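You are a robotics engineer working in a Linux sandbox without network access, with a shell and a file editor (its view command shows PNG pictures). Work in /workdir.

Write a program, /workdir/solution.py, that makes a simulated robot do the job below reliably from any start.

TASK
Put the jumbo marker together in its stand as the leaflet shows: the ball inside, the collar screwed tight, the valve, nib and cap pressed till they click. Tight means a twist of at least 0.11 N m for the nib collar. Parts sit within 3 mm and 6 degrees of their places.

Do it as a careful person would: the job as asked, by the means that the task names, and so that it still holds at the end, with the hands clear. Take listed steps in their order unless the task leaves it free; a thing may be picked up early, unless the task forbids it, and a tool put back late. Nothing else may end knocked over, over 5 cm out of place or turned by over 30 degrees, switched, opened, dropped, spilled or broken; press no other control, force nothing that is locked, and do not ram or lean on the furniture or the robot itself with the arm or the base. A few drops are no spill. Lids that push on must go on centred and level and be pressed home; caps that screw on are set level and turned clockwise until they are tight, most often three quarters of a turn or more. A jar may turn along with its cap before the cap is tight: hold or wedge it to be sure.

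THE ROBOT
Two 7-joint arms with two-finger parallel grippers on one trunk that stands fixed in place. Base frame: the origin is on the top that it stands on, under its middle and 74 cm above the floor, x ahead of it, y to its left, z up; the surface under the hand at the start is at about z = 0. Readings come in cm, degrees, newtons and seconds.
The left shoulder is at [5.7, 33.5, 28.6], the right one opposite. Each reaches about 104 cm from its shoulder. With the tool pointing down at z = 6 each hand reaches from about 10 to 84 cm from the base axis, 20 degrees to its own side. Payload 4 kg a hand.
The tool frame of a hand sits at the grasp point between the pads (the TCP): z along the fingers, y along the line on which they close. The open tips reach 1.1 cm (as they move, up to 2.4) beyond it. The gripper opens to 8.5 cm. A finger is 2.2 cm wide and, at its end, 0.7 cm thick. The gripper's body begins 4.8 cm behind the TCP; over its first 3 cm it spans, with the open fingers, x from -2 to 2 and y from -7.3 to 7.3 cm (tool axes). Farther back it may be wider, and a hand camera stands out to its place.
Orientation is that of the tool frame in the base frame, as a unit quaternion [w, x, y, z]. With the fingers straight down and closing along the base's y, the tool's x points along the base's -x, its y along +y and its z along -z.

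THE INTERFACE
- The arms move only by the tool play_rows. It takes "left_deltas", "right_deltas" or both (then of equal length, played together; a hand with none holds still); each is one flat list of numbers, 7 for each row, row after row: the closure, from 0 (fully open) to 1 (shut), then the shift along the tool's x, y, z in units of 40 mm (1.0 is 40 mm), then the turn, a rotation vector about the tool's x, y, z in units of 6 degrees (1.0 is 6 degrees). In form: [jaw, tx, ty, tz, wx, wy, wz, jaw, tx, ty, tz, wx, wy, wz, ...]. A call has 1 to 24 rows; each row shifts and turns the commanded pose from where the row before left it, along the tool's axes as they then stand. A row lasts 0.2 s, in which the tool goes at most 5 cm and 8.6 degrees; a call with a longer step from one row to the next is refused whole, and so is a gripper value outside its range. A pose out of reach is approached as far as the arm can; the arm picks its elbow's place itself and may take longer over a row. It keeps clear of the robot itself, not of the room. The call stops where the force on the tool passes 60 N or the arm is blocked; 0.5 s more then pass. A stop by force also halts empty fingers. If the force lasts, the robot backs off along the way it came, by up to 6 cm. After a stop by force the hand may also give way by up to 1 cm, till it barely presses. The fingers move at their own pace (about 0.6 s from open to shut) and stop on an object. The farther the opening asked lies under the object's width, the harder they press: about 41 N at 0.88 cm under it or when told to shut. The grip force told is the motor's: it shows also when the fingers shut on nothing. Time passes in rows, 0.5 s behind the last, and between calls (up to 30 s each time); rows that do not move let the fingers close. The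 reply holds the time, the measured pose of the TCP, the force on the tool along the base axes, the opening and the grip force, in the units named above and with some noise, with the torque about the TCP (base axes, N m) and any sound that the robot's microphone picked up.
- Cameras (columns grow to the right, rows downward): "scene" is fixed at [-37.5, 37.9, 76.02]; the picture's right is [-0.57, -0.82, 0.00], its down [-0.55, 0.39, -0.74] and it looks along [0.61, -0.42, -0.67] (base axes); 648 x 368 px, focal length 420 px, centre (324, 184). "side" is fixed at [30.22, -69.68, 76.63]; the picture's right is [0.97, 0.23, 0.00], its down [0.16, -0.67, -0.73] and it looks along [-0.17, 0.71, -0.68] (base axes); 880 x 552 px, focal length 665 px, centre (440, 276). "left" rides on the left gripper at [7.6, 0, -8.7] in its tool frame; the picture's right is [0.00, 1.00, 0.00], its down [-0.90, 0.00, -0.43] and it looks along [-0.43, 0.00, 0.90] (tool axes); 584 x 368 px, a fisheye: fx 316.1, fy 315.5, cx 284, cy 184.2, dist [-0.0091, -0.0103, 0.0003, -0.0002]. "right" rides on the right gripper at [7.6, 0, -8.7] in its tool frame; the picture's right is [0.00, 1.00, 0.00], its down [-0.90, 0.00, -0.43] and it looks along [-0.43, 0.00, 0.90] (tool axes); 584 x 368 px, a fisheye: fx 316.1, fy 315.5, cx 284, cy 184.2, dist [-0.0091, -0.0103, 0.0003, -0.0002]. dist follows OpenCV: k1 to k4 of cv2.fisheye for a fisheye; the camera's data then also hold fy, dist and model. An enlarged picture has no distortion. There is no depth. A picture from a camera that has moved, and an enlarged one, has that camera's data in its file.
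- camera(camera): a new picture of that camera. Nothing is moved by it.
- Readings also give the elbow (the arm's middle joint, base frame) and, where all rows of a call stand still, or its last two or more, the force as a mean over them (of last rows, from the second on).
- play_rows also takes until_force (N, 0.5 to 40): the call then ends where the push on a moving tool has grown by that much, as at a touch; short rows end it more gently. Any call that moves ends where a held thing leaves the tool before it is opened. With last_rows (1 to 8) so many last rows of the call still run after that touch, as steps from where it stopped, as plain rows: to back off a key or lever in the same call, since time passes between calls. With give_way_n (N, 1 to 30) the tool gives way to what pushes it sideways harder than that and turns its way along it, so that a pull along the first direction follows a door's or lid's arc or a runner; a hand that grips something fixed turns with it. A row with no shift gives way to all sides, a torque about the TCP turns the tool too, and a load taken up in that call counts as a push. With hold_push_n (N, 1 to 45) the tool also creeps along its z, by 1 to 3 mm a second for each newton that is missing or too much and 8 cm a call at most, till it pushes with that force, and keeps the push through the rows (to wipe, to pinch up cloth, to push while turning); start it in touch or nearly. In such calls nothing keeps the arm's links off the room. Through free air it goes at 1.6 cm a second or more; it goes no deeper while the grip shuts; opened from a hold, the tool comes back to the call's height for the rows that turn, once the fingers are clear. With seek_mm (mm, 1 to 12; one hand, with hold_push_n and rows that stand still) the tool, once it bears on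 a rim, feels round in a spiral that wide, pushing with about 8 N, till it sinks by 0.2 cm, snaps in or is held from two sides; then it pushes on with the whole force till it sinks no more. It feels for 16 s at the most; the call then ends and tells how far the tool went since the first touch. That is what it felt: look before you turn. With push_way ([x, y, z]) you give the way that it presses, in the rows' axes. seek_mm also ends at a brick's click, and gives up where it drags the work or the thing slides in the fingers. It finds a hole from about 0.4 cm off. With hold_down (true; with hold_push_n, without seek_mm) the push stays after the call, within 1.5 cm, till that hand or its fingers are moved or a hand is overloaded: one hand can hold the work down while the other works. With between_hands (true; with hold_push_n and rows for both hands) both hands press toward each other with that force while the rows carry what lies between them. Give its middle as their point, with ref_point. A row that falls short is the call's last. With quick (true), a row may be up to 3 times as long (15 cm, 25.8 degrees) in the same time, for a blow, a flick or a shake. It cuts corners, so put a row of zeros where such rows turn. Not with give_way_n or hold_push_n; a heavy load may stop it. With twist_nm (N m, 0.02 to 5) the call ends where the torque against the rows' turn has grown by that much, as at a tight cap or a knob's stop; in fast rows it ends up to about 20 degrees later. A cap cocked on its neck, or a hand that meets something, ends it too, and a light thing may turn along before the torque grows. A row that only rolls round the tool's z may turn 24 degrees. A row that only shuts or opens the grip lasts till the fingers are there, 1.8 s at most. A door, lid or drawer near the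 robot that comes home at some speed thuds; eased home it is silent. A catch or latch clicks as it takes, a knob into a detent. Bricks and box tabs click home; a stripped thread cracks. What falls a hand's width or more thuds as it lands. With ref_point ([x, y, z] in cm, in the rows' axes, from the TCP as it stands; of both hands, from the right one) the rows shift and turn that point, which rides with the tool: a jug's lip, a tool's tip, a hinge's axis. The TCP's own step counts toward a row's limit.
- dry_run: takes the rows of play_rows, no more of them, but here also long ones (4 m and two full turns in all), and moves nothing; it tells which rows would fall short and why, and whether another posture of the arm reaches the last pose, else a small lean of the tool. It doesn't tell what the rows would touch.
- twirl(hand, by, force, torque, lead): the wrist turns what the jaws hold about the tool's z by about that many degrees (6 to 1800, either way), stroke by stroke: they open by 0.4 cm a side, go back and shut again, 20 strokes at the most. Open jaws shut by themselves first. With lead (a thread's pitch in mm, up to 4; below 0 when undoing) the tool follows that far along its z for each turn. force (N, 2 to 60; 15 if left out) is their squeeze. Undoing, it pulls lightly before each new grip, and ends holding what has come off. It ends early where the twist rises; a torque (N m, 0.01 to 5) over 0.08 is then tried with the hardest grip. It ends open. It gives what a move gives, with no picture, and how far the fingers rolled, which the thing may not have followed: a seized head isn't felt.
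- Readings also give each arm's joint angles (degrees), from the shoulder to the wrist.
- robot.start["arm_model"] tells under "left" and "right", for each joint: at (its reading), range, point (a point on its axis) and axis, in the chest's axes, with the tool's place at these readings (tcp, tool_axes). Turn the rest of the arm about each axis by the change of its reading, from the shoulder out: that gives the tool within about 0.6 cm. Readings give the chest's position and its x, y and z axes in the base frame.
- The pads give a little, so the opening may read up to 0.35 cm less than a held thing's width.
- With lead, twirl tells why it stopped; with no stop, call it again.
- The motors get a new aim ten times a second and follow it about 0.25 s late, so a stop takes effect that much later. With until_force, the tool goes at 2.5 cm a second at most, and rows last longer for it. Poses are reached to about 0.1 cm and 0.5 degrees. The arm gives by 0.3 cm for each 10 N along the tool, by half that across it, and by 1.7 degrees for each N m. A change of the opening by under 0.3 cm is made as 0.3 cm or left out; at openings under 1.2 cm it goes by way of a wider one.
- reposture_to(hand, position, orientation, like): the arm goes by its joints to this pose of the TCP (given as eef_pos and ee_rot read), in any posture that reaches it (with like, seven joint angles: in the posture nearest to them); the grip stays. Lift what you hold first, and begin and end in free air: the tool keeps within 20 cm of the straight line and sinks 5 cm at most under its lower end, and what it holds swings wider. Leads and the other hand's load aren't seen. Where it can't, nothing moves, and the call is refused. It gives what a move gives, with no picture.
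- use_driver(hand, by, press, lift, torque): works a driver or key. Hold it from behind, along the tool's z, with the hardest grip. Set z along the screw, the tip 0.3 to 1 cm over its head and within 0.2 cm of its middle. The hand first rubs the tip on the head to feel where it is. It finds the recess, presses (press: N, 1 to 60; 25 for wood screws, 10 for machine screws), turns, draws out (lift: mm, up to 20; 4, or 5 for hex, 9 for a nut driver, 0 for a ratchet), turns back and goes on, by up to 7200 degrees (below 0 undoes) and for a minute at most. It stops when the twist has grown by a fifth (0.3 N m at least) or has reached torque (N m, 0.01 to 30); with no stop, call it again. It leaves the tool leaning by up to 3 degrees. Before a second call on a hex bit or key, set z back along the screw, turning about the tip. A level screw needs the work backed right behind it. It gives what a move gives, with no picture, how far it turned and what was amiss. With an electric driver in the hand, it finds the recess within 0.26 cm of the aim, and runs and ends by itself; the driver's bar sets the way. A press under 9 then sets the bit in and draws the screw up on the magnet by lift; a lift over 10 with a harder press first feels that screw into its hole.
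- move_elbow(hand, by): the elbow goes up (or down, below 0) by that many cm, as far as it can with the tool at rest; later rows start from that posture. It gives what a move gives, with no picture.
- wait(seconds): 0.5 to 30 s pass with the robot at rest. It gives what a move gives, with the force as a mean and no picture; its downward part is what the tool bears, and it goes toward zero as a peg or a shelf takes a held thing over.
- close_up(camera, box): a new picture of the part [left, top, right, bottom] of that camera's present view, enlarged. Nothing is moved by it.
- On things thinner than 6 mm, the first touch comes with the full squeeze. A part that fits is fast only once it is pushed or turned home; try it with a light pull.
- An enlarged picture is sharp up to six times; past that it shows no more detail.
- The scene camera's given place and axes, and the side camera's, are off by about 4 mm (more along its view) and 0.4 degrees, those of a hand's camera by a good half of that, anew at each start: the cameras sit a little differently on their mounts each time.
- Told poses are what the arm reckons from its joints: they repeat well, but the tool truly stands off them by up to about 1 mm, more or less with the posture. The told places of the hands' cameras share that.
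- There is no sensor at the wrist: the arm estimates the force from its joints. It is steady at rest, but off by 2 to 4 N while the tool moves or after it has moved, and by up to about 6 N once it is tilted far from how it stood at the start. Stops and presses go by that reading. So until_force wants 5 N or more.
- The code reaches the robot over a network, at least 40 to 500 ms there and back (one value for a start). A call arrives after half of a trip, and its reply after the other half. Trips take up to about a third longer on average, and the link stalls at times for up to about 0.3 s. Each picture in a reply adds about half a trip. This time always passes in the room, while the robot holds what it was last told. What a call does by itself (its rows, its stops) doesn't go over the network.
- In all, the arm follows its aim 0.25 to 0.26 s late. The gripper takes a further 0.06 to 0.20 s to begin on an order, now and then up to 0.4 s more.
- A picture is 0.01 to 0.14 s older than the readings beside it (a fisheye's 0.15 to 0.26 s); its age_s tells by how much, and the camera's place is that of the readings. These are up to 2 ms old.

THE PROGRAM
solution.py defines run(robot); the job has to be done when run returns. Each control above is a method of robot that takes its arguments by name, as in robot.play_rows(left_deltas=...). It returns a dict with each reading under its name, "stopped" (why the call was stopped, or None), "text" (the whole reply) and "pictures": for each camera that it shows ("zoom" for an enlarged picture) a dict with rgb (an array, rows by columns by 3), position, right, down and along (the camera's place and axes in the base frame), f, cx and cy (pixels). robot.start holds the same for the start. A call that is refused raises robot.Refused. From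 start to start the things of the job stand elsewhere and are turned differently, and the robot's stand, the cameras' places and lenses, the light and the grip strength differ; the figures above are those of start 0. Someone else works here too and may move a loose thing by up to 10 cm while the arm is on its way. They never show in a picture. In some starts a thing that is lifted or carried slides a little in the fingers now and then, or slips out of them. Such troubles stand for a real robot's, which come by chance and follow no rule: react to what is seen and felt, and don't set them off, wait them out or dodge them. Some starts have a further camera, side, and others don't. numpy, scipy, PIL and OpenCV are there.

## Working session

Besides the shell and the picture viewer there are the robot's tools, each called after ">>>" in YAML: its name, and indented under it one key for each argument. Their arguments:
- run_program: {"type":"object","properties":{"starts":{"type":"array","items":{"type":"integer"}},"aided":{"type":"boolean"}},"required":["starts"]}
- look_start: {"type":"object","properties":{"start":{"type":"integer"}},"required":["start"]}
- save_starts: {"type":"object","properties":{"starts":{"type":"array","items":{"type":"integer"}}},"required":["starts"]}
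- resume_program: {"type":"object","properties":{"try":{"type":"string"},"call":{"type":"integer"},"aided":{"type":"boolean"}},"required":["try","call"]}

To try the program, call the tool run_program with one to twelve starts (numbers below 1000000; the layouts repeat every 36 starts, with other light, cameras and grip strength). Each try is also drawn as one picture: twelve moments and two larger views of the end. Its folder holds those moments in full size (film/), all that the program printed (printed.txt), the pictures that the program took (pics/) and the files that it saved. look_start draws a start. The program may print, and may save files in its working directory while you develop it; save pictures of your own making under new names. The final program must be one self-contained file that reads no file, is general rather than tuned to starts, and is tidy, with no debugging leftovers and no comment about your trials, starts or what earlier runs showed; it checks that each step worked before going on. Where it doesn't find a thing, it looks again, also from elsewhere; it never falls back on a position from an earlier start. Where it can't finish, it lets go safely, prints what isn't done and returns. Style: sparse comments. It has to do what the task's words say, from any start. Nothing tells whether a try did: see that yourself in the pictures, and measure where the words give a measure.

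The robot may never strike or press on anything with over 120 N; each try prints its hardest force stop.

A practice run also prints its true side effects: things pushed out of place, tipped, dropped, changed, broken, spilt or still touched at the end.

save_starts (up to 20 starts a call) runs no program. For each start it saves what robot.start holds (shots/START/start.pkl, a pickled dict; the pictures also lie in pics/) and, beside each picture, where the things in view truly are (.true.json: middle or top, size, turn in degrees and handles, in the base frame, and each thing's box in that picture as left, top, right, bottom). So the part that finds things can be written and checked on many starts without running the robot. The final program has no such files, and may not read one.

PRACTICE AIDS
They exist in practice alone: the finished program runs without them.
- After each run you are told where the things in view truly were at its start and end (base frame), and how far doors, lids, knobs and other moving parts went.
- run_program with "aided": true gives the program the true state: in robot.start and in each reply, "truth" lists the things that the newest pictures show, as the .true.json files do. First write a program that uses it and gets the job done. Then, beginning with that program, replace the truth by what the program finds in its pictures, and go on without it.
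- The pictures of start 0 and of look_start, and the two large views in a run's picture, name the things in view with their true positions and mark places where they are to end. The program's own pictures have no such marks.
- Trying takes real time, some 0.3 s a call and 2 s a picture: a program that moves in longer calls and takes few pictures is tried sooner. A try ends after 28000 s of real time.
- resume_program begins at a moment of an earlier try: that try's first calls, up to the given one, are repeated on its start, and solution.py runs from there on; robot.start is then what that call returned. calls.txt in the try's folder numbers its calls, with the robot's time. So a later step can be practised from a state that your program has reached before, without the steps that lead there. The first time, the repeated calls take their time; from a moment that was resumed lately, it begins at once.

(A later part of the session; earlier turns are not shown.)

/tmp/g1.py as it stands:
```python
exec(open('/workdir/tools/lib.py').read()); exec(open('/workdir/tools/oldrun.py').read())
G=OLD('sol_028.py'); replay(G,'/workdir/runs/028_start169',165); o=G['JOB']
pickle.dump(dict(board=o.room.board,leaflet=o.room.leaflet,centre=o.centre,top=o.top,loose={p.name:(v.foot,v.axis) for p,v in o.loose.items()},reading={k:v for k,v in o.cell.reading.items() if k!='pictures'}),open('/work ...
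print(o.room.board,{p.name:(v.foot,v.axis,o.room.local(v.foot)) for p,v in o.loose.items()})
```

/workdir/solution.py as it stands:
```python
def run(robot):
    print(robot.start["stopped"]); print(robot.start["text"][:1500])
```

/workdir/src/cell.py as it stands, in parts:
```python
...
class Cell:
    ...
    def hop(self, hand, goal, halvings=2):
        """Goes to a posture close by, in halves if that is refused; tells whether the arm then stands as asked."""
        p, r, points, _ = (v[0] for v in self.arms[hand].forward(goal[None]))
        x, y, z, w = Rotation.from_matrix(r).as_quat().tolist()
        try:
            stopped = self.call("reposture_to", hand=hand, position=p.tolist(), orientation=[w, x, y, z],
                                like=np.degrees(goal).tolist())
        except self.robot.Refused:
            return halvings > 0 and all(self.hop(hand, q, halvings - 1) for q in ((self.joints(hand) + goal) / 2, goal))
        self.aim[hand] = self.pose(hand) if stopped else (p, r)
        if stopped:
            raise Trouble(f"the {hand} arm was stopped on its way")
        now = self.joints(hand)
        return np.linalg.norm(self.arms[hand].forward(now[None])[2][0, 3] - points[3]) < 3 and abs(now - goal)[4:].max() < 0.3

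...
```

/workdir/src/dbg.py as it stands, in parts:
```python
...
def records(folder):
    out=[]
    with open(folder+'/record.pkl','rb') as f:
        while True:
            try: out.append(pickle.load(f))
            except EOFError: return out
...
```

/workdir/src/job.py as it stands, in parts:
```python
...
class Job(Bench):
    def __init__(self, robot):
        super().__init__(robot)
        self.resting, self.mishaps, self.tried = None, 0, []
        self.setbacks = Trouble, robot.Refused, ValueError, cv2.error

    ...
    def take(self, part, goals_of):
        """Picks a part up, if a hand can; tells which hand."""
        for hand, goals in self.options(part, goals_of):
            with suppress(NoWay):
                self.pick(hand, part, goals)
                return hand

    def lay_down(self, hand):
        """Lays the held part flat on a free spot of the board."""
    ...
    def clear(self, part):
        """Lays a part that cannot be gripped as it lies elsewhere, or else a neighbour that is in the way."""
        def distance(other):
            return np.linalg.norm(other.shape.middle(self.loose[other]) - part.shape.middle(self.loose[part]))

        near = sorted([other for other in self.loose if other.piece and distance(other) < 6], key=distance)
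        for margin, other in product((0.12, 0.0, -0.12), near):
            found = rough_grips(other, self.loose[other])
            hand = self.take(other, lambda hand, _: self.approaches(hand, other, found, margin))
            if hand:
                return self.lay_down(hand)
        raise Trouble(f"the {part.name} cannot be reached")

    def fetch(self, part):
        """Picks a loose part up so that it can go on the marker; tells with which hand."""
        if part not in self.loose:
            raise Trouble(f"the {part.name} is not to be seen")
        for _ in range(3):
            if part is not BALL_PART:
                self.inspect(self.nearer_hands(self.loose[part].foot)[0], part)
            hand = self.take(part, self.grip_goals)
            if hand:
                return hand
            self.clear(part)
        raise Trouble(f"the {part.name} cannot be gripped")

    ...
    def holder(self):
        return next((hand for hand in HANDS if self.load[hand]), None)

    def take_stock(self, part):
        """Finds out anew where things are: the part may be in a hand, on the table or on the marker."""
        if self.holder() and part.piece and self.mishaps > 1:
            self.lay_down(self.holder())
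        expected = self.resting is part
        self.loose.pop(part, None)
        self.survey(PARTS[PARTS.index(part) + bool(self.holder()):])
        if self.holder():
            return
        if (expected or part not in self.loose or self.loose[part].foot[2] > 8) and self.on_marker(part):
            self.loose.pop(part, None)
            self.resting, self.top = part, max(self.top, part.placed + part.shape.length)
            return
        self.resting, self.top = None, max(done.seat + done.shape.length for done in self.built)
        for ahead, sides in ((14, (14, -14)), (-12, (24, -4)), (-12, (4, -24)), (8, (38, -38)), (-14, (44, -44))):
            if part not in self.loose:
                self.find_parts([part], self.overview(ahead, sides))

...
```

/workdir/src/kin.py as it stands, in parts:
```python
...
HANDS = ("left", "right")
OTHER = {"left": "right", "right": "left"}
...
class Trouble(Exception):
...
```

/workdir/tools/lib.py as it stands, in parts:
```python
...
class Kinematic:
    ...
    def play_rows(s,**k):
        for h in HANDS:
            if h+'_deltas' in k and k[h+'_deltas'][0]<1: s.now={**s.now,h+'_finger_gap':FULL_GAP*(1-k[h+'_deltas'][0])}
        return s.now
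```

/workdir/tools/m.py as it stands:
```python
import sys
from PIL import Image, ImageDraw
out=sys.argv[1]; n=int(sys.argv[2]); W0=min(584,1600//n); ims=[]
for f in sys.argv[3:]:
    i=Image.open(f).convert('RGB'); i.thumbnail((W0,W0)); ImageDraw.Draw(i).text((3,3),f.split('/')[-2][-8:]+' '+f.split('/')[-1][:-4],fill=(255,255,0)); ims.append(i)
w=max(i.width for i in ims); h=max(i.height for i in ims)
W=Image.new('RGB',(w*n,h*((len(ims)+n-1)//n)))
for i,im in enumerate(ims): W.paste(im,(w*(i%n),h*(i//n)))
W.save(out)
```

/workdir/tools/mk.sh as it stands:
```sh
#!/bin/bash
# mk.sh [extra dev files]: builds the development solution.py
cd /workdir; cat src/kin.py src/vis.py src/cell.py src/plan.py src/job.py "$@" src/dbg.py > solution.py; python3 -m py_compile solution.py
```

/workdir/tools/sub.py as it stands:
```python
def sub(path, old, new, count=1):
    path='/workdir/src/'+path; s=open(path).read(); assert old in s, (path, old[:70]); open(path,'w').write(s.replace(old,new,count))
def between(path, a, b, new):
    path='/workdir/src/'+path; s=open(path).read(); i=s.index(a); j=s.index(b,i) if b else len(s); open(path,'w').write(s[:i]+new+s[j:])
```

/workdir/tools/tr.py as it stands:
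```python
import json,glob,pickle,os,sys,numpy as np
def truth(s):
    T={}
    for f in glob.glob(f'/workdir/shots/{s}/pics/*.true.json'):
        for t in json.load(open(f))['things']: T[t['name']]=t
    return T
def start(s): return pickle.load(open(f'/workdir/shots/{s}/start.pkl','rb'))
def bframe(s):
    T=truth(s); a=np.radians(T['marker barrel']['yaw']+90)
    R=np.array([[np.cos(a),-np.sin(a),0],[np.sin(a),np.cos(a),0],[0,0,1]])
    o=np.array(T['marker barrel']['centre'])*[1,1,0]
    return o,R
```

```bash
cd /workdir && python3 tools/final.py && cmp solution.py old/final_035.py; python3 - <<'EOF'
import glob,subprocess
fs=[]
for d in sorted(glob.glob('/workdir/runs/035_*')):
    L=[l.split() for l in open(d+'/calls.txt')]
    idx=[i for i in range(1,len(L)-1) if L[i][3]=='close_up' and L[i-1][3]=='close_up' and L[i+1][3]=='play_rows' and L[i-2][3]=='reposture_to']
    j=next(i for i in range(idx[0]+1,len(L)) if L[i][3]=='close_up')
    fs.append(sorted(glob.glob(d+'/pics/*_zoom.png'))[sum(l[3]=='close_up' for l in L[:j])])
subprocess.run(['python3','tools/m.py','/tmp/a.png','6']+fs)
EOF
```

```text
1808 lines; longest 138 ; over 130: 12
```

View /tmp/a.png

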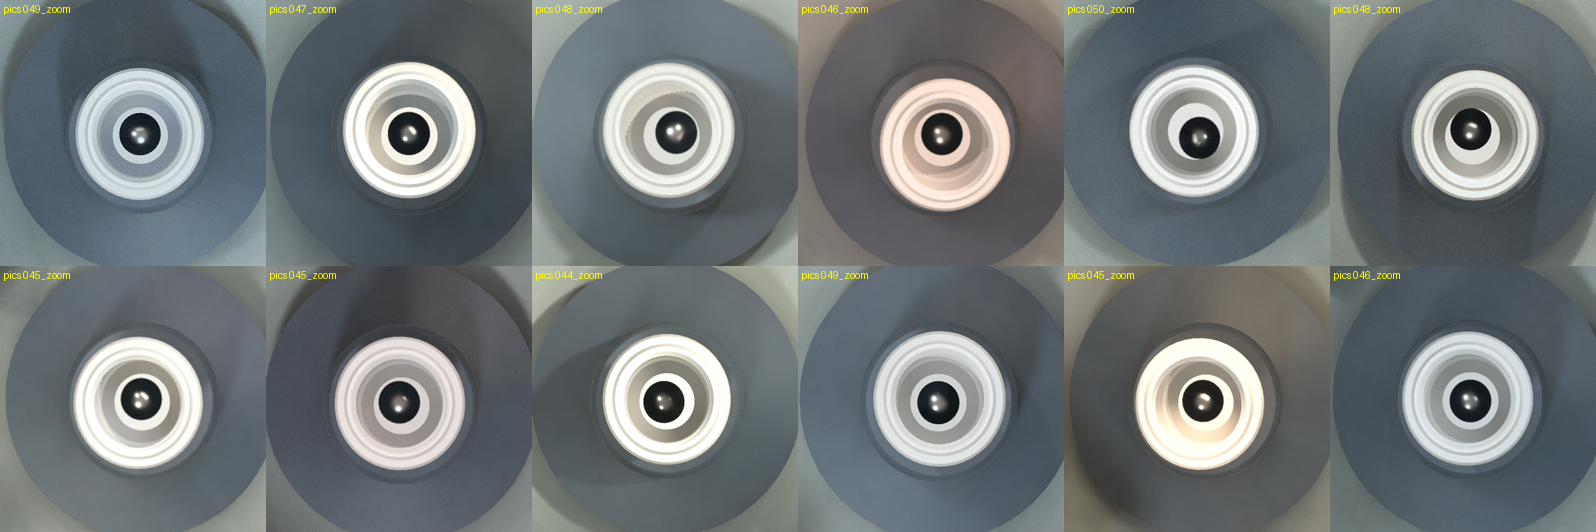

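```bash
cd /workdir && cat > /tmp/e.py <<'EOF'
exec(open('/workdir/tools/sub.py').read())
sub('cell.py','raise Trouble(f"the {hand} arm was stopped on its way")','raise Trouble(stopped.split(";")[0])')
sub('job.py','self.resting, self.mishaps, self.tried = None, 0, []','self.resting, self.clearing, self.mishaps, self.tried = None, False, 0, []')
sub('job.py','''            if hand:
                return self.lay_down(hand)
''','''            if hand:
                self.clearing = True
                return self.lay_down(hand)
''')
sub('job.py','''            hand = self.take(part, self.grip_goals)
''','''            self.clearing = False
            hand = self.take(part, self.grip_goals)
''')
sub('job.py','if self.holder() and part.piece and self.mishaps > 1:','if self.holder() and (self.clearing or part.piece and self.mishaps > 1):')
EOF
python3 /tmp/e.py; for d in runs/035_*; do [ -f $d/pics/000_side.png ] && echo -n "side " || echo -n "NOSIDE "; done; echo; cat runs/03[0-2]_*/log.txt | grep -o "heard: [a-z ,]*" | sort | uniq -c; grep -h '^twirled' runs/03[0-2]_*/log.txt | awk '{print $2}' | sort -n | sed -n '1p;$p'; grep -h '^pressed' runs/03[0-2]_*/log.txt | awk '{n[$2]++; if($3>m[$2])m[$2]=$3; if ($0 ~ /snap/) s[$2]++} END{for(k in n) print k,n[k],"snaps",s[k],"max N",m[k]}'
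```

```text
side side side side side side side side side side side side 
     94 heard: snap
     87 heard: snap 
     45 heard: thud
      7 heard: thudheard
1042.0
1082.0
cap 30 snaps 30 max N 29.3
valve 33 snaps 33 max N 27.9
nib 31 snaps 31 max N 17.8
```

```bash
cd /workdir && tools/mk.sh && cat > /tmp/t.py <<'EOF'
exec(open('/workdir/tools/lib.py').read())
for d in sorted(glob.glob('/workdir/runs/031_*'))[:3]:
    if not os.path.exists(d+'/record.pkl'): print('none',d); continue
    R=records(d)
    for i,(n,k,r) in enumerate(R):
        if n=='twirl':
            o=OTHER[k['hand']]
            print(d[-3:],i,k,'| holder Mz before',R[i-1][2].get(o+'_moment'),'after',r[o+'_moment'],[l for l in r['text'].split('\n') if not l.startswith(('left_','right_','time_s','chest','truth'))])
EOF
python3 /tmp/t.py | cut -c1-520
```

```text
260 172 {'hand': 'left', 'by': 600, 'force': 15, 'torque': 0.2, 'lead': 3} | holder Mz before [-0.02, -0.34, -0.35] after [-0.12, -0.42, -0.19] ['fingers rolled: 600.0', 'strokes: 4']
260 173 {'hand': 'left', 'by': 600, 'force': 15, 'torque': 0.2, 'lead': 3} | holder Mz before [-0.12, -0.42, -0.19] after [0.27, -0.12, -0.04] ['fingers rolled: 473.0', 'strokes: 5', 'stopped: the twist at the wrist rose to the torque asked for']
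261 147 {'hand': 'right', 'by': 600, 'force': 15, 'torque': 0.2, 'lead': 3} | holder Mz before [0.48, -0.77, 0.51] after [0.35, -0.68, 0.74] ['fingers rolled: 600.0', 'strokes: 5']
261 148 {'hand': 'right', 'by': 600, 'force': 15, 'torque': 0.2, 'lead': 3} | holder Mz before [0.35, -0.68, 0.74] after [0.39, -0.58, 0.58] ['fingers rolled: 455.0', 'strokes: 5', 'stopped: the twist at the wrist rose to the torque asked for']
262 148 {'hand': 'left', 'by': 600, 'force': 15, 'torque': 0.2, 'lead': 3} | holder Mz before [0.2, -0.09, 0.29] after [0.22, 0.11, -0.17] ['fingers rolled: 600.0', 'strokes: 5']
262 149 {'hand': 'left', 'by': 600, 'force': 15, 'torque': 0.2, 'lead': 3} | holder Mz before [0.22, 0.11, -0.17] after [-0.03, 0.03, 0.14] ['fingers rolled: 462.0', 'strokes: 6', 'stopped: the twist at the wrist rose to the torque asked for']
```

```bash
cd /workdir && cat > src/x_tight.py <<'EOF'


# dev only: at what twist does the screwed collar move on?
def run(robot):
    now = robot.start
    def down(h):
        w, x, y, z = now[h + '_ee_rot']; return Rotation.from_quat([x, y, z, w]).as_matrix()[2, 2]
    hand = min(HANDS, key=down); other = OTHER[hand]
    def yaw():
        T = {t['name']: t for t in robot.camera(camera='side')['truth']}
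        T.update({t['name']: t for t in robot.camera(camera=other)['truth']})
        key = next(k for k in T['nib collar'] if 'turn' in k or 'yaw' in k)
        return [T[n][key] if n in T else None for n in ('nib collar', 'marker barrel', 'pump valve')]
    def rows(*r): return robot.play_rows(**{hand + '_deltas': [float(v) for v in np.ravel(r)]})
    still = [1, 0, 0, 0, 0, 0, 0]
    print('open', yaw()); base = robot.wait(seconds=1)
    rows(still)
    for step in range(16):
        r = rows([1, 0, 0, 0, 0, 0, (1 if step else 0) / 6], still, still, still)
        twist = [round(r[h + '_moment'][2] - base[h + '_moment'][2], 2) for h in (hand, other)]
        print(step, twist, yaw(), [l for l in r['text'].split('\n') if l.startswith('heard')])
        if abs(twist[1]) > 0.3: break
    rows([0.5, 0, 0, 0, 0, 0, 0]); print('open', yaw())
EOF
cat src/kin.py src/x_tight.py > solution.py; grep -H twirl runs/035_start28[14]/calls.txt
```

```text
runs/035_start281/calls.txt:149 332.9 s twirl
runs/035_start281/calls.txt:150 385.6 s twirl
runs/035_start284/calls.txt:161 332.5 s twirl
runs/035_start284/calls.txt:162 384.4 s twirl
```

>>> resume_program:
  try: "035_start281"
  call: 150
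  aided: true

```text
start 281: the program ran to its end; ended at 399 s after 16 calls; force stops 0; side effects: mk barrel is still touched; picture: runs/037_start281/film.png
truly, at the start (base frame, cm): mixing ball middle [33.1, 14.2, 2.9], turned -104.0 degrees; pump valve middle [27.5, 23.2, 2.1], turned 131.0 degrees; nib collar middle [19.6, -15.3, 2.5], turned 143.0 degrees; felt nib middle [21.4, 24.4, 1.8], turned -150.0 degrees; jumbo cap middle [31.1, 9.3, 2.6], turned 53.0 degrees; jumbo marker leaflet middle [52.9, -9.4, 13.3], turned -101.0 degrees; marker barrel middle [22.6, 1.3, 7.4], turned -104.0 degrees; marker stand middle [22.6, 1.3, 3.2], turned -104.0 degrees; marker parts board middle [26.5, 0.3, 0.6], turned -104.0 degrees; parts block middle [28.1, 15.4, 1.8], turned -104.0 degrees
truly, at the end (base frame, cm): nib collar middle [22.7, 1.2, 13.8], turned 89.0 degrees; felt nib middle [21.4, 24.4, 1.8], turned -150.0 degrees; jumbo cap middle [31.1, 9.3, 2.6], turned 53.0 degrees; marker barrel middle [22.7, 1.2, 7.4], turned -103.0 degrees; marker stand middle [22.6, 1.3, 3.2], turned -104.0 degrees; marker parts board middle [26.5, 0.3, 0.6], turned -104.0 degrees; parts block middle [28.1, 15.4, 1.8], turned -104.0 degrees; jumbo marker leaflet middle [52.9, -9.4, 13.3], turned -101.0 degrees
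open [90.0, -103.0, -80.0]
0 [-0.01, 0.01] [90.0, -102.0, -80.0] []
1 [0.19, -0.18] [89.0, -103.0, -80.0] []
2 [0.42, -0.32] [89.0, -103.0, -80.0] []
open [89.0, -103.0, -80.0]
```

>>> resume_program:
  try: "035_start284"
  call: 162
  aided: true

```text
start 284: the program ran to its end; ended at 395 s after 19 calls; force stops 0; side effects: mk barrel is still touched; picture: runs/038_start284/film.png
truly, at the start (base frame, cm): mixing ball middle [26.9, 19.2, 2.9], turned -89.0 degrees; pump valve middle [12.9, 31.5, 1.0], turned 92.0 degrees; nib collar middle [13.2, -9.5, 2.5], turned -79.0 degrees; felt nib middle [20.1, -4.2, 1.8], turned 149.0 degrees; jumbo cap middle [20.3, -17.2, 2.6], turned 78.0 degrees; jumbo marker leaflet middle [52.2, 2.4, 13.3], turned -90.0 degrees; marker barrel middle [19.9, 4.1, 7.4], turned -89.0 degrees; marker stand middle [19.9, 4.1, 3.2], turned -89.0 degrees; marker parts board middle [23.9, 4.1, 0.6], turned -89.0 degrees; parts block middle [21.7, 19.1, 1.8], turned -89.0 degrees
truly, at the end (base frame, cm): mixing ball middle [19.7, 3.9, 2.8], turned -82.0 degrees; pump valve middle [19.9, 3.9, 12.5], turned 46.0 degrees; nib collar middle [19.9, 3.9, 13.8], turned 65.0 degrees; felt nib middle [20.1, -4.2, 1.8], turned 149.0 degrees; jumbo cap middle [20.3, -17.2, 2.6], turned 78.0 degrees; marker barrel middle [19.9, 3.9, 7.4], turned -96.0 degrees; marker stand middle [19.9, 4.0, 3.2], turned -89.0 degrees; marker parts board middle [23.9, 4.1, 0.6], turned -89.0 degrees; parts block middle [21.6, 19.1, 1.8], turned -89.0 degrees; jumbo marker leaflet middle [52.2, 2.4, 13.3], turned -90.0 degrees
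open [67.0, -95.0, 46.0]
0 [0.0, -0.03] [67.0, -95.0, 46.0] []
1 [0.26, -0.2] [66.0, -95.0, 46.0] []
2 [0.27, -0.28] [66.0, -95.0, 46.0] []
3 [0.39, -0.35] [64.0, -96.0, 45.0] []
open [65.0, -96.0, 46.0]
```

```bash
cd /workdir && python3 tools/final.py && cp solution.py old/final_039.py && diff old/final_035.py solution.py; python3 -c "import solution; print(solution.run)"
```

```text
1810 lines; longest 138 ; over 130: 12
896c896
<             raise Trouble(f"the {hand} arm was stopped on its way")
---
>             raise Trouble(stopped.split(";")[0])
1355c1355
<         self.resting, self.mishaps, self.tried = None, 0, []
---
>         self.resting, self.clearing, self.mishaps, self.tried = None, False, 0, []
1485a1486
>                 self.clearing = True
1495a1497
>             self.clearing = False
1751c1753
<         if self.holder() and part.piece and self.mishaps > 1:
---
>         if self.holder() and (self.clearing or part.piece and self.mishaps > 1):
<function run at 0x7f75e4ba4220>
```

>>> run_program:
  starts: [293,294,295,296,297,298,299,300,301,302,303,304]

```text
start 293: the program ran to its end; ended at 744 s after 340 calls; force stops 0; side effects: none; picture: runs/039_start293/film.png
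truly, at the start (base frame, cm): mixing ball middle [25.1, 15.0, 2.9], turned -88.0 degrees; pump valve middle [24.2, 6.4, 2.2], turned -102.0 degrees; nib collar middle [22.9, -27.3, 1.3], turned -70.0 degrees; felt nib middle [6.0, -13.4, 0.6], turned -156.0 degrees; jumbo cap middle [20.6, 6.2, 2.6], turned -82.0 degrees; jumbo marker leaflet middle [51.1, -5.0, 13.3], turned -79.0 degrees; marker barrel middle [18.5, -0.2, 7.4], turned -88.0 degrees; parts block middle [19.9, 14.8, 1.8], turned -88.0 degrees; marker stand middle [18.5, -0.2, 3.2], turned -88.0 degrees; marker parts board middle [22.4, -0.1, 0.6], turned -88.0 degrees
truly, at the end (base frame, cm): mixing ball middle [18.7, -0.2, 2.8], turned -107.0 degrees; pump valve middle [18.5, -0.3, 12.5], turned -77.0 degrees; nib collar middle [18.5, -0.3, 13.8], turned -97.0 degrees; felt nib middle [18.5, -0.3, 16.1], turned 161.0 degrees; jumbo cap middle [18.5, -0.3, 16.0], turned 8.0 degrees; gift box middle [53.4, -62.4, 36.6], turned -88.0 degrees; parts block middle [19.8, 14.8, 1.8], turned -88.0 degrees
Mishap: the nib slipped out of the fingers.
The marker is put together.

start 294: the program ran to its end; ended at 630 s after 277 calls; force stops 0; side effects: none; picture: runs/039_start294/film.png
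truly, at the start (base frame, cm): mixing ball middle [30.8, 8.1, 2.9], turned -121.0 degrees; pump valve middle [25.8, 23.8, 0.9], turned 114.0 degrees; nib collar middle [11.1, -8.4, 2.5], turned -164.0 degrees; felt nib middle [18.9, 16.3, 1.8], turned 164.0 degrees; jumbo cap middle [11.8, -24.4, 2.6], turned 137.0 degrees; jumbo marker leaflet middle [46.7, -15.6, 13.3], turned -118.0 degrees; parts block middle [26.4, 10.8, 1.8], turned -121.0 degrees; marker barrel middle [16.9, -1.0, 7.4], turned -121.0 degrees; marker parts board middle [20.3, -3.1, 0.6], turned -121.0 degrees; marker stand middle [16.9, -1.0, 3.2], turned -121.0 degrees
truly, at the end (base frame, cm): mixing ball middle [16.9, -1.0, 2.8], turned -130.0 degrees; pump valve middle [16.9, -0.9, 12.5], turned -118.0 degrees; nib collar middle [16.9, -0.9, 13.8], turned 46.0 degrees; felt nib middle [16.9, -0.9, 16.1], turned 121.0 degrees; jumbo cap middle [16.9, -0.9, 16.0], turned 24.0 degrees; gift box middle [11.5, -72.1, 36.6], turned -121.0 degrees; jumbo marker leaflet middle [46.7, -15.6, 13.3], turned -118.0 degrees
truly, parts that move: window sash turns from 0 (shut) to 80 (open) degrees: 0 at the start, 0 to 0 on the way, 0 at the end
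The marker is put together.

start 295: the program ran to its end; ended at 674 s after 272 calls; force stops 0; side effects: none; picture: runs/039_start295/film.png
truly, at the start (base frame, cm): mixing ball middle [23.3, -2.2, 2.9], turned -35.0 degrees; pump valve middle [28.9, -8.2, 2.1], turned -58.0 degrees; nib collar middle [50.1, -28.7, 2.5], turned -127.0 degrees; felt nib middle [13.3, -12.2, 1.8], turned -175.0 degrees; jumbo cap middle [57.7, -24.6, 2.0], turned -85.0 degrees; jumbo marker leaflet middle [54.0, 5.5, 13.3], turned -39.0 degrees; marker barrel middle [31.4, -16.7, 7.4], turned -35.0 degrees; marker parts board middle [33.7, -13.5, 0.6], turned -35.0 degrees; marker stand middle [31.4, -16.7, 3.2], turned -35.0 degrees
truly, at the end (base frame, cm): mixing ball middle [31.1, -16.7, 2.8], turned -39.0 degrees; pump valve middle [31.2, -16.8, 12.5], turned -63.0 degrees; nib collar middle [31.2, -16.8, 13.8], turned -13.0 degrees; felt nib middle [31.2, -16.8, 16.1], turned -70.0 degrees; jumbo cap middle [31.2, -16.8, 16.0], turned -70.0 degrees; jumbo marker leaflet middle [54.0, 5.5, 13.3], turned -39.0 degrees
The marker is put together.

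start 296: the program ran to its end; ended at 614 s after 266 calls; force stops 0; side effects: none; picture: runs/039_start296/film.png
truly, at the start (base frame, cm): mixing ball middle [27.2, 12.2, 2.9], turned -97.0 degrees; pump valve middle [10.9, 18.3, 0.9], turned 174.0 degrees; nib collar middle [21.6, -9.2, 2.5], turned 123.0 degrees; felt nib middle [23.2, 22.6, 1.4], turned 77.0 degrees; jumbo cap middle [14.2, -14.4, 2.6], turned -47.0 degrees; jumbo marker leaflet middle [50.6, -3.0, 13.3], turned -94.0 degrees; marker barrel middle [18.2, -1.9, 7.4], turned -97.0 degrees; parts block middle [22.0, 12.8, 1.8], turned -97.0 degrees; marker parts board middle [22.2, -2.3, 0.6], turned -97.0 degrees; marker stand middle [18.2, -1.9, 3.2], turned -97.0 degrees
truly, at the end (base frame, cm): mixing ball middle [18.0, -2.0, 2.8], turned -91.0 degrees; pump valve middle [18.2, -1.9, 12.5], turned 63.0 degrees; nib collar middle [18.2, -1.9, 13.8], turned 66.0 degrees; felt nib middle [18.2, -1.9, 16.1], turned -37.0 degrees; jumbo cap middle [18.2, -1.9, 16.0], turned -1.0 degrees; gift box middle [42.8, -68.8, 36.6], turned -97.0 degrees; parts block middle [22.0, 12.8, 1.8], turned -97.0 degrees
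The marker is put together.

start 297: the program ran to its end; ended at 695 s after 336 calls; force stops 0; side effects: none; picture: runs/039_start297/film.png
truly, at the start (base frame, cm): mixing ball middle [33.1, 13.4, 2.9], turned -103.0 degrees; pump valve middle [23.0, 25.7, 1.6], turned 68.0 degrees; nib collar middle [13.2, -20.1, 2.5], turned 127.0 degrees; felt nib middle [14.6, 19.4, 0.6], turned 169.0 degrees; jumbo cap middle [25.6, -12.4, 2.6], turned 43.0 degrees; jumbo marker leaflet middle [53.4, -9.4, 13.3], turned -112.0 degrees; marker barrel middle [22.8, 0.4, 7.4], turned -103.0 degrees; marker stand middle [22.8, 0.4, 3.2], turned -103.0 degrees; marker parts board middle [26.7, -0.5, 0.6], turned -103.0 degrees; parts block middle [28.0, 14.6, 1.8], turned -103.0 degrees
truly, at the end (base frame, cm): mixing ball middle [22.7, 0.5, 2.8], turned -124.0 degrees; pump valve middle [22.8, 0.4, 12.5], turned -83.0 degrees; nib collar middle [22.8, 0.4, 13.8], turned 54.0 degrees; felt nib middle [22.8, 0.4, 16.1], turned 44.0 degrees; jumbo cap middle [22.8, 0.4, 16.0], turned 49.0 degrees; gift box middle [40.4, -68.7, 36.6], turned -103.0 degrees; parts block middle [28.0, 14.6, 1.8], turned -103.0 degrees
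Mishap: the nib is not where it was.
The marker is put together.

start 298: the program ran to its end; ended at 693 s after 276 calls; force stops 0; side effects: none; picture: runs/039_start298/film.png
truly, at the start (base frame, cm): mixing ball middle [28.5, 10.3, 2.9], turned -100.0 degrees; pump valve middle [21.5, 19.1, 2.1], turned 69.0 degrees; nib collar middle [15.3, -24.2, 2.5], turned 47.0 degrees; felt nib middle [10.7, 14.2, 0.6], turned -14.0 degrees; jumbo cap middle [17.4, -11.7, 2.6], turned -63.0 degrees; jumbo marker leaflet middle [51.7, -3.4, 13.3], turned -91.0 degrees; parts block middle [23.4, 11.3, 1.8], turned -100.0 degrees; marker barrel middle [18.8, -3.2, 7.4], turned -100.0 degrees; marker stand middle [18.8, -3.2, 3.2], turned -100.0 degrees; marker parts board middle [22.7, -3.9, 0.6], turned -100.0 degrees
truly, at the end (base frame, cm): mixing ball middle [18.8, -3.2, 2.8], turned -100.0 degrees; pump valve middle [18.9, -3.1, 12.5], turned -70.0 degrees; nib collar middle [18.9, -3.1, 13.8], turned 71.0 degrees; felt nib middle [18.9, -3.1, 16.1], turned 41.0 degrees; jumbo cap middle [18.9, -3.1, 16.0], turned 111.0 degrees; gift box middle [39.6, -71.4, 36.6], turned -100.0 degrees; parts block middle [23.4, 11.3, 1.8], turned -100.0 degrees
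The marker is put together.

start 299: the program ran to its end; ended at 742 s after 348 calls; force stops 0; side effects: none; picture: runs/039_start299/film.png
truly, at the start (base frame, cm): mixing ball middle [28.4, 19.7, 2.9], turned -91.0 degrees; pump valve middle [21.3, 24.5, 2.1], turned 102.0 degrees; nib collar middle [26.8, -15.5, 2.5], turned 87.0 degrees; felt nib middle [14.5, 22.4, 1.8], turned 130.0 degrees; jumbo cap middle [24.8, -4.6, 2.6], turned -26.0 degrees; marker barrel middle [21.1, 4.8, 7.4], turned -91.0 degrees; jumbo marker leaflet middle [53.4, 12.9, 13.3], turned -88.0 degrees; marker parts board middle [25.1, 4.7, 0.6], turned -91.0 degrees; marker stand middle [21.1, 4.8, 3.2], turned -91.0 degrees; parts block middle [23.2, 19.8, 1.8], turned -91.0 degrees
truly, at the end (base frame, cm): mixing ball middle [21.2, 4.7, 2.8], turned -83.0 degrees; pump valve middle [21.1, 4.9, 12.5], turned -40.0 degrees; nib collar middle [21.1, 4.9, 13.8], turned 77.0 degrees; felt nib middle [21.1, 4.9, 16.1], turned -73.0 degrees; jumbo cap middle [21.1, 4.9, 16.0], turned -30.0 degrees; gift box middle [53.0, -59.0, 36.6], turned -91.0 degrees; parts block middle [23.2, 19.8, 1.8], turned -91.0 degrees; jumbo marker leaflet middle [53.4, 12.9, 13.3], turned -88.0 degrees
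Mishap: the fingers missed the nib.
The marker is put together.

start 300: the program ran to its end; ended at 839 s after 325 calls; force stops 0; side effects: none; picture: runs/039_start300/film.png
truly, at the start (base frame, cm): mixing ball middle [18.8, -3.4, 2.9], turned -43.0 degrees; pump valve middle [29.9, -15.2, 2.1], turned -127.0 degrees; nib collar middle [33.2, -34.0, 2.5], turned 137.0 degrees; felt nib middle [17.5, -13.6, 1.8], turned -131.0 degrees; jumbo cap middle [30.4, -24.0, 2.6], turned 86.0 degrees; jumbo marker leaflet middle [41.1, 8.3, 13.3], turned -50.0 degrees; marker barrel middle [24.9, -18.9, 7.4], turned -43.0 degrees; marker parts board middle [27.6, -16.0, 0.6], turned -43.0 degrees; marker stand middle [24.9, -18.9, 3.2], turned -43.0 degrees
truly, at the end (base frame, cm): mixing ball middle [25.0, -19.0, 2.8], turned -51.0 degrees; pump valve middle [24.9, -18.9, 12.5], turned -30.0 degrees; nib collar middle [24.9, -18.9, 13.8], turned -74.0 degrees; felt nib middle [24.9, -18.9, 16.1], turned -76.0 degrees; jumbo cap middle [24.9, -18.9, 16.0], turned -95.0 degrees
truly, parts that move: window handle turns from 0 (shut) to 90 (open) degrees: 0 at the start, 0 to 0 on the way, 0 at the end; window sash turns from 0 (shut) to 80 (open) degrees: 0 at the start, 0 to 0 on the way, 0 at the end
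The marker is put together.

start 301: the program ran to its end; ended at 608 s after 280 calls; force stops 0; side effects: none; picture: runs/039_start301/film.png
truly, at the start (base frame, cm): mixing ball middle [27.6, 25.1, 2.9], turned -88.0 degrees; pump valve middle [25.0, 34.7, 1.6], turned 105.0 degrees; nib collar middle [9.3, 25.6, 1.3], turned 145.0 degrees; felt nib middle [24.3, -0.1, 1.8], turned 160.0 degrees; jumbo cap middle [22.2, -12.9, 2.6], turned 138.0 degrees; jumbo marker leaflet middle [53.0, 5.0, 13.3], turned -92.0 degrees; marker barrel middle [21.0, 9.8, 7.4], turned -88.0 degrees; marker stand middle [21.0, 9.8, 3.2], turned -88.0 degrees; marker parts board middle [25.0, 10.0, 0.6], turned -88.0 degrees
truly, at the end (base frame, cm): mixing ball middle [21.0, 9.9, 2.8], turned -75.0 degrees; pump valve middle [21.0, 9.8, 12.5], turned 68.0 degrees; nib collar middle [21.0, 9.8, 13.8], turned -49.0 degrees; felt nib middle [21.0, 9.8, 16.1], turned 57.0 degrees; jumbo cap middle [21.0, 9.8, 16.0], turned 60.0 degrees
The marker is put together.

start 302: the program ran to its end; ended at 682 s after 308 calls; force stops 0; side effects: none; picture: runs/039_start302/film.png
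truly, at the start (base frame, cm): mixing ball middle [32.6, 20.0, 2.9], turned -103.0 degrees; pump valve middle [7.2, -6.8, 0.9], turned 135.0 degrees; nib collar middle [17.9, -4.2, 2.5], turned 137.0 degrees; felt nib middle [19.3, 28.4, 1.8], turned 116.0 degrees; jumbo cap middle [26.2, -17.0, 2.6], turned 149.0 degrees; jumbo marker leaflet middle [52.5, -3.9, 13.3], turned -93.0 degrees; parts block middle [27.6, 21.2, 1.8], turned -103.0 degrees; marker barrel middle [22.1, 7.1, 7.4], turned -103.0 degrees; marker stand middle [22.1, 7.1, 3.2], turned -103.0 degrees; marker parts board middle [26.0, 6.2, 0.6], turned -103.0 degrees; window handle middle [73.1, 3.9, 68.7], turned to 0.0 degrees (shut 0.0, open 90.0)
truly, at the end (base frame, cm): nib collar middle [22.1, 7.0, 13.8], turned -28.0 degrees; felt nib middle [22.1, 7.0, 16.1], turned -111.0 degrees; jumbo cap middle [22.1, 7.0, 16.0], turned 63.0 degrees; gift box middle [39.1, -62.2, 36.6], turned -103.0 degrees
truly, parts that move: window handle turns from 0 (shut) to 90 (open) degrees: 0 at the start, 0 to 0 on the way, 0 at the end
Mishap: the fingers missed the nib.
The marker is put together.

start 303: the program ran to its end; ended at 690 s after 278 calls; force stops 0; side effects: none; picture: runs/039_start303/film.png
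truly, at the start (base frame, cm): mixing ball middle [19.5, -0.7, 2.9], turned -36.0 degrees; pump valve middle [22.1, -8.2, 2.1], turned 164.0 degrees; nib collar middle [42.4, -26.6, 2.5], turned -69.0 degrees; felt nib middle [32.2, -20.1, 1.8], turned -83.0 degrees; jumbo cap middle [48.8, -22.0, 2.6], turned 8.0 degrees; jumbo marker leaflet middle [42.0, 13.5, 13.3], turned -27.0 degrees; marker barrel middle [27.5, -15.3, 7.4], turned -36.0 degrees; marker parts board middle [29.9, -12.0, 0.6], turned -36.0 degrees; marker stand middle [27.5, -15.3, 3.2], turned -36.0 degrees
truly, at the end (base frame, cm): mixing ball middle [27.4, -15.4, 2.8], turned -40.0 degrees; pump valve middle [27.6, -15.3, 12.5], turned -43.0 degrees; nib collar middle [27.6, -15.3, 13.8], turned 42.0 degrees; felt nib middle [27.6, -15.3, 16.1], turned -60.0 degrees; jumbo cap middle [27.6, -15.3, 16.0], turned -46.0 degrees; jumbo marker leaflet middle [42.0, 13.5, 13.3], turned -27.0 degrees
truly, parts that move: window sash turns from 0 (shut) to 80 (open) degrees: 0 at the start, 0 to 0 on the way, 0 at the end
The marker is put together.

start 304: the program ran to its end; ended at 641 s after 268 calls; force stops 0; side effects: none; picture: runs/039_start304/film.png
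truly, at the start (base frame, cm): mixing ball middle [22.7, 16.6, 2.9], turned -90.0 degrees; pump valve middle [9.2, -8.5, 2.1], turned -54.0 degrees; nib collar middle [16.4, -20.7, 2.5], turned -124.0 degrees; felt nib middle [15.1, 25.1, 1.8], turned -151.0 degrees; jumbo cap middle [9.5, -15.5, 2.6], turned 13.0 degrees; jumbo marker leaflet middle [49.7, 5.5, 13.3], turned -86.0 degrees; marker barrel middle [15.5, 1.6, 7.4], turned -90.0 degrees; gift box middle [48.1, -61.9, 36.6], turned -90.0 degrees; parts block middle [17.5, 16.6, 1.8], turned -90.0 degrees; marker parts board middle [19.5, 1.6, 0.6], turned -90.0 degrees
truly, at the end (base frame, cm): mixing ball middle [15.4, 1.7, 2.8], turned -91.0 degrees; pump valve middle [15.5, 1.5, 12.5], turned 63.0 degrees; nib collar middle [15.5, 1.5, 13.8], turned 87.0 degrees; felt nib middle [15.5, 1.6, 16.1], turned -79.0 degrees; jumbo cap middle [15.5, 1.6, 16.0], turned 9.0 degrees; gift box middle [48.1, -61.9, 36.6], turned -90.0 degrees; parts block middle [17.5, 16.6, 1.8], turned -90.0 degrees
The marker is put together.
```

```bash
cd /workdir; python3 - <<'EOF'
import glob,subprocess,os
fs=[]
for s in (299,302,297):
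    d='/workdir/runs/039_start%d'%s
    L=[l.split() for l in open(d+'/calls.txt')]
    Z=sorted(glob.glob(d+'/pics/*_zoom.png'))
    cams=[i for i,l in enumerate(L) if l[3]=='camera']; j=cams[2]
    print(s,' '.join('%s:%s:%s'%(l[0],l[1],l[3][:4]) for l in L[j-24:j+2]))
    n=sum(l[3]=='close_up' for l in L[:j])
    lefts=sorted(glob.glob(d+'/pics/*_left.png'))
    fs+=[lefts[1],Z[n-2],Z[n-1],lefts[2]]
subprocess.run(['python3','tools/m.py','/tmp/a.png','4']+fs)
EOF
```

```text
299 213:480.6:play 214:482.8:repo 215:484.9:repo 216:487.2:repo 217:489.5:repo 218:489.6:clos 219:490.5:play 220:495.1:play 221:496.1:play 222:497.3:play 223:499.3:play 224:502.1:repo 225:504.5:repo 226:506.7:repo 227:509.0:repo 228:511.7:repo 229:513.6:repo 230:516.0:repo 231:517.4:play 232:519.8:repo 233:522.0:repo 234:524.2:repo 235:526.4:repo 236:528.2:repo 237:528.3:came 238:528.5:came
302 166:399.8:repo 167:402.1:repo 168:402.3:clos 169:404.9:play 170:407.3:repo 171:409.2:repo 172:412.1:repo 173:414.9:repo 174:417.8:repo 175:419.9:repo 176:422.3:repo 177:422.4:clos 178:423.6:play 179:428.2:play 180:429.3:play 181:430.5:play 182:432.6:play 183:436.9:repo 184:441.2:repo 185:443.4:repo 186:445.5:repo 187:448.1:repo 188:449.5:play 189:452.3:repo 190:452.5:came 191:452.7:came
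297 157:365.3:repo 158:367.2:repo 159:369.3:repo 160:371.4:repo 161:371.5:clos 162:374.0:repo 163:374.0:clos 164:376.0:play 165:379.0:repo 166:381.5:repo 167:384.1:repo 168:386.1:repo 169:388.7:repo 170:390.7:repo 171:390.8:clos 172:393.7:repo 173:395.7:repo 174:398.4:repo 175:400.7:repo 176:403.1:repo 177:405.5:repo 178:406.8:play 179:408.8:repo 180:410.6:repo 181:410.6:came 182:410.7:came
```

View /tmp/a.png

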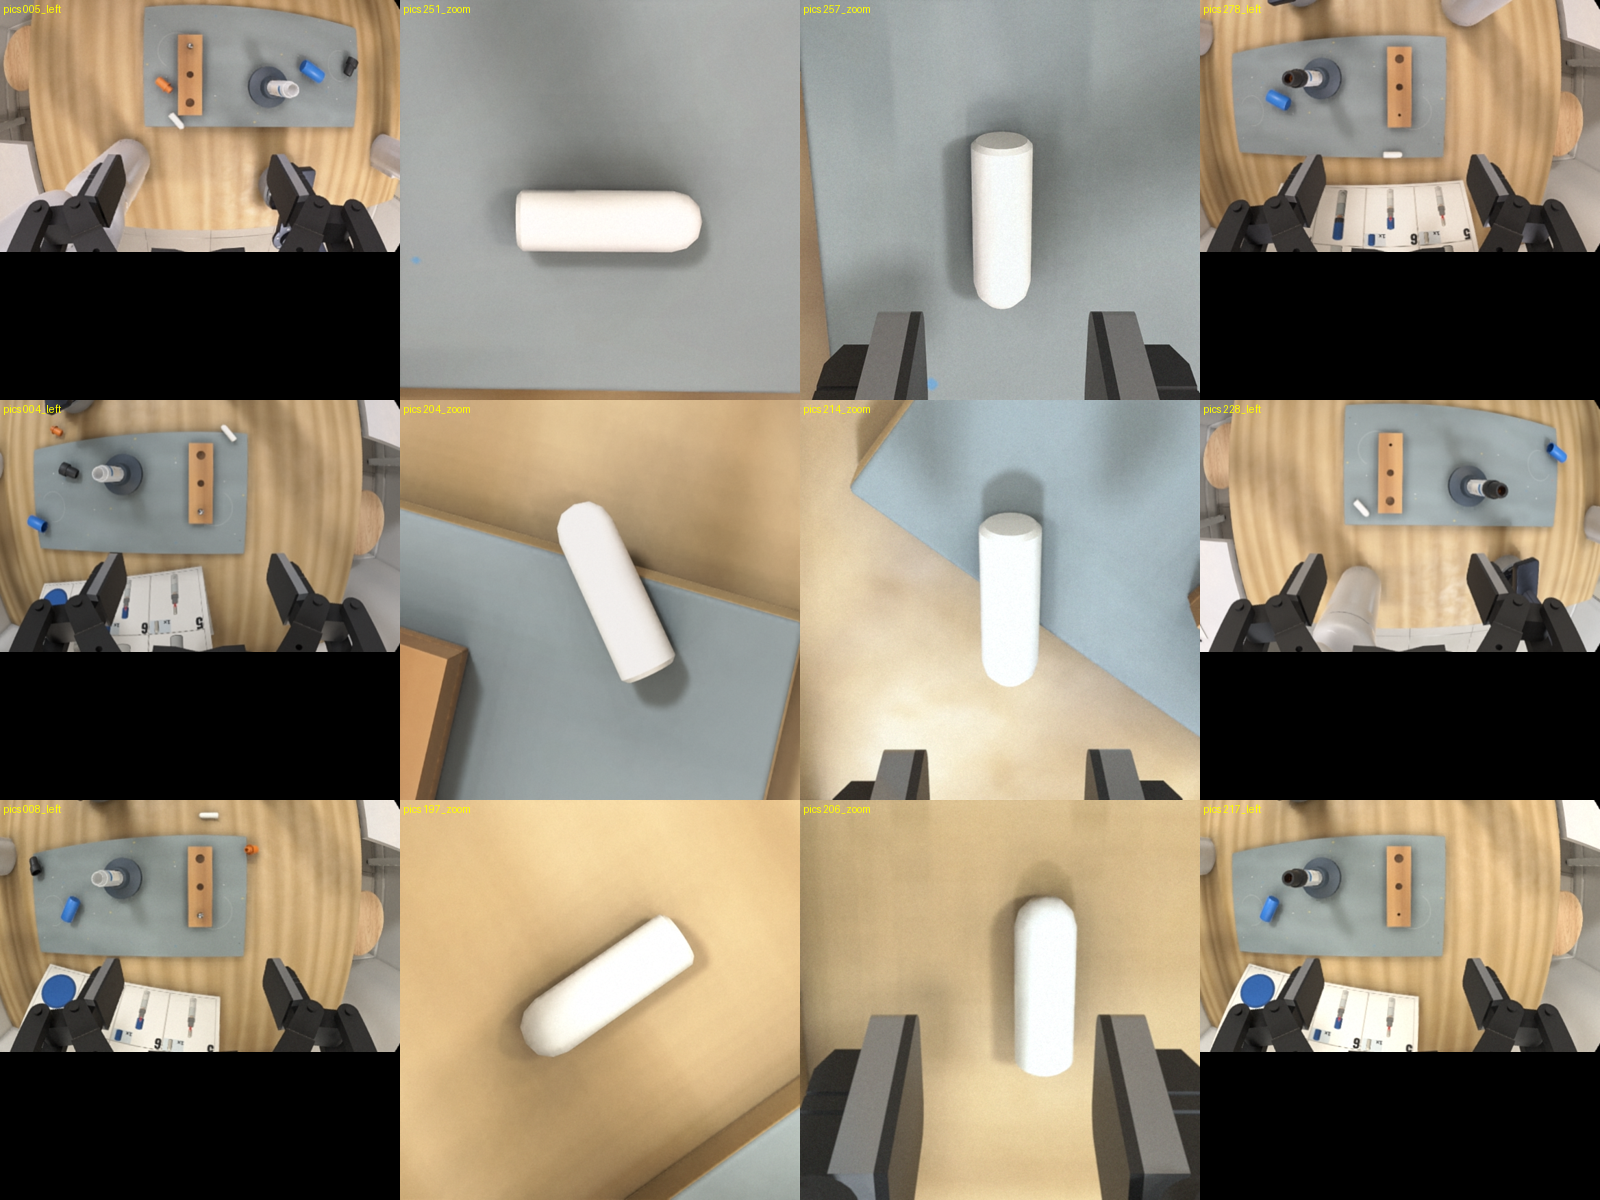

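```bash
cd /workdir && python3 - <<'EOF'
import glob,subprocess
d='/workdir/runs/039_start302'
L=[l.split() for l in open(d+'/calls.txt')]; Z=sorted(glob.glob(d+'/pics/*_zoom.png'))
zoom=lambda j: Z[sum(l[3]=='close_up' for l in L[:j])]
idx=[i for i in range(1,len(L)-1) if L[i][3]=='close_up' and L[i-1][3]=='close_up' and L[i+1][3]=='play_rows' and L[i-2][3]=='reposture_to']
j=next(i for i in range(idx[0]+1,len(L)) if L[i][3]=='close_up')
t=next(i for i,l in enumerate(L) if l[3]=='twirl'); C=[i for i in range(t) if L[i][3]=='close_up']
fs=[zoom(j),zoom(C[-7]),zoom(C[-6]),Z[-2]]+[sorted(glob.glob(r+'/film/*.png'))[-1] for r in sorted(glob.glob('/workdir/runs/039_*'))]
subprocess.run(['python3','tools/m.py','/tmp/a.png','4']+fs)
EOF
cmp solution.py runs/039_start304/solution.py && echo same; grep -n '#' solution.py | cut -c1-140; grep -n 'print(' solution.py
```

```text
same
31:# ---------------------------------------------------------------- geometry
77:# ---------------------------------------------------------------- the robot's shape
340:# ---------------------------------------------------------------- pictures
443:# The ball is a mirror: dark between the pads or in the barrel; in the open, a pale patch shows within its rim.
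538:    # Cameras are a little off, so the thing may slip in each picture, at a price.
759:# ---------------------------------------------------------------- the robot in its room
954:# ---------------------------------------------------------------- grips and viewpoints
1081:# ---------------------------------------------------------------- getting about and seeing things
1346:# ---------------------------------------------------------------- the job
1790:                    print(f"Mishap: {trouble}.")
1809:    print("Not done: " + ", ".join(missing) if missing else "The marker is put together.")
```

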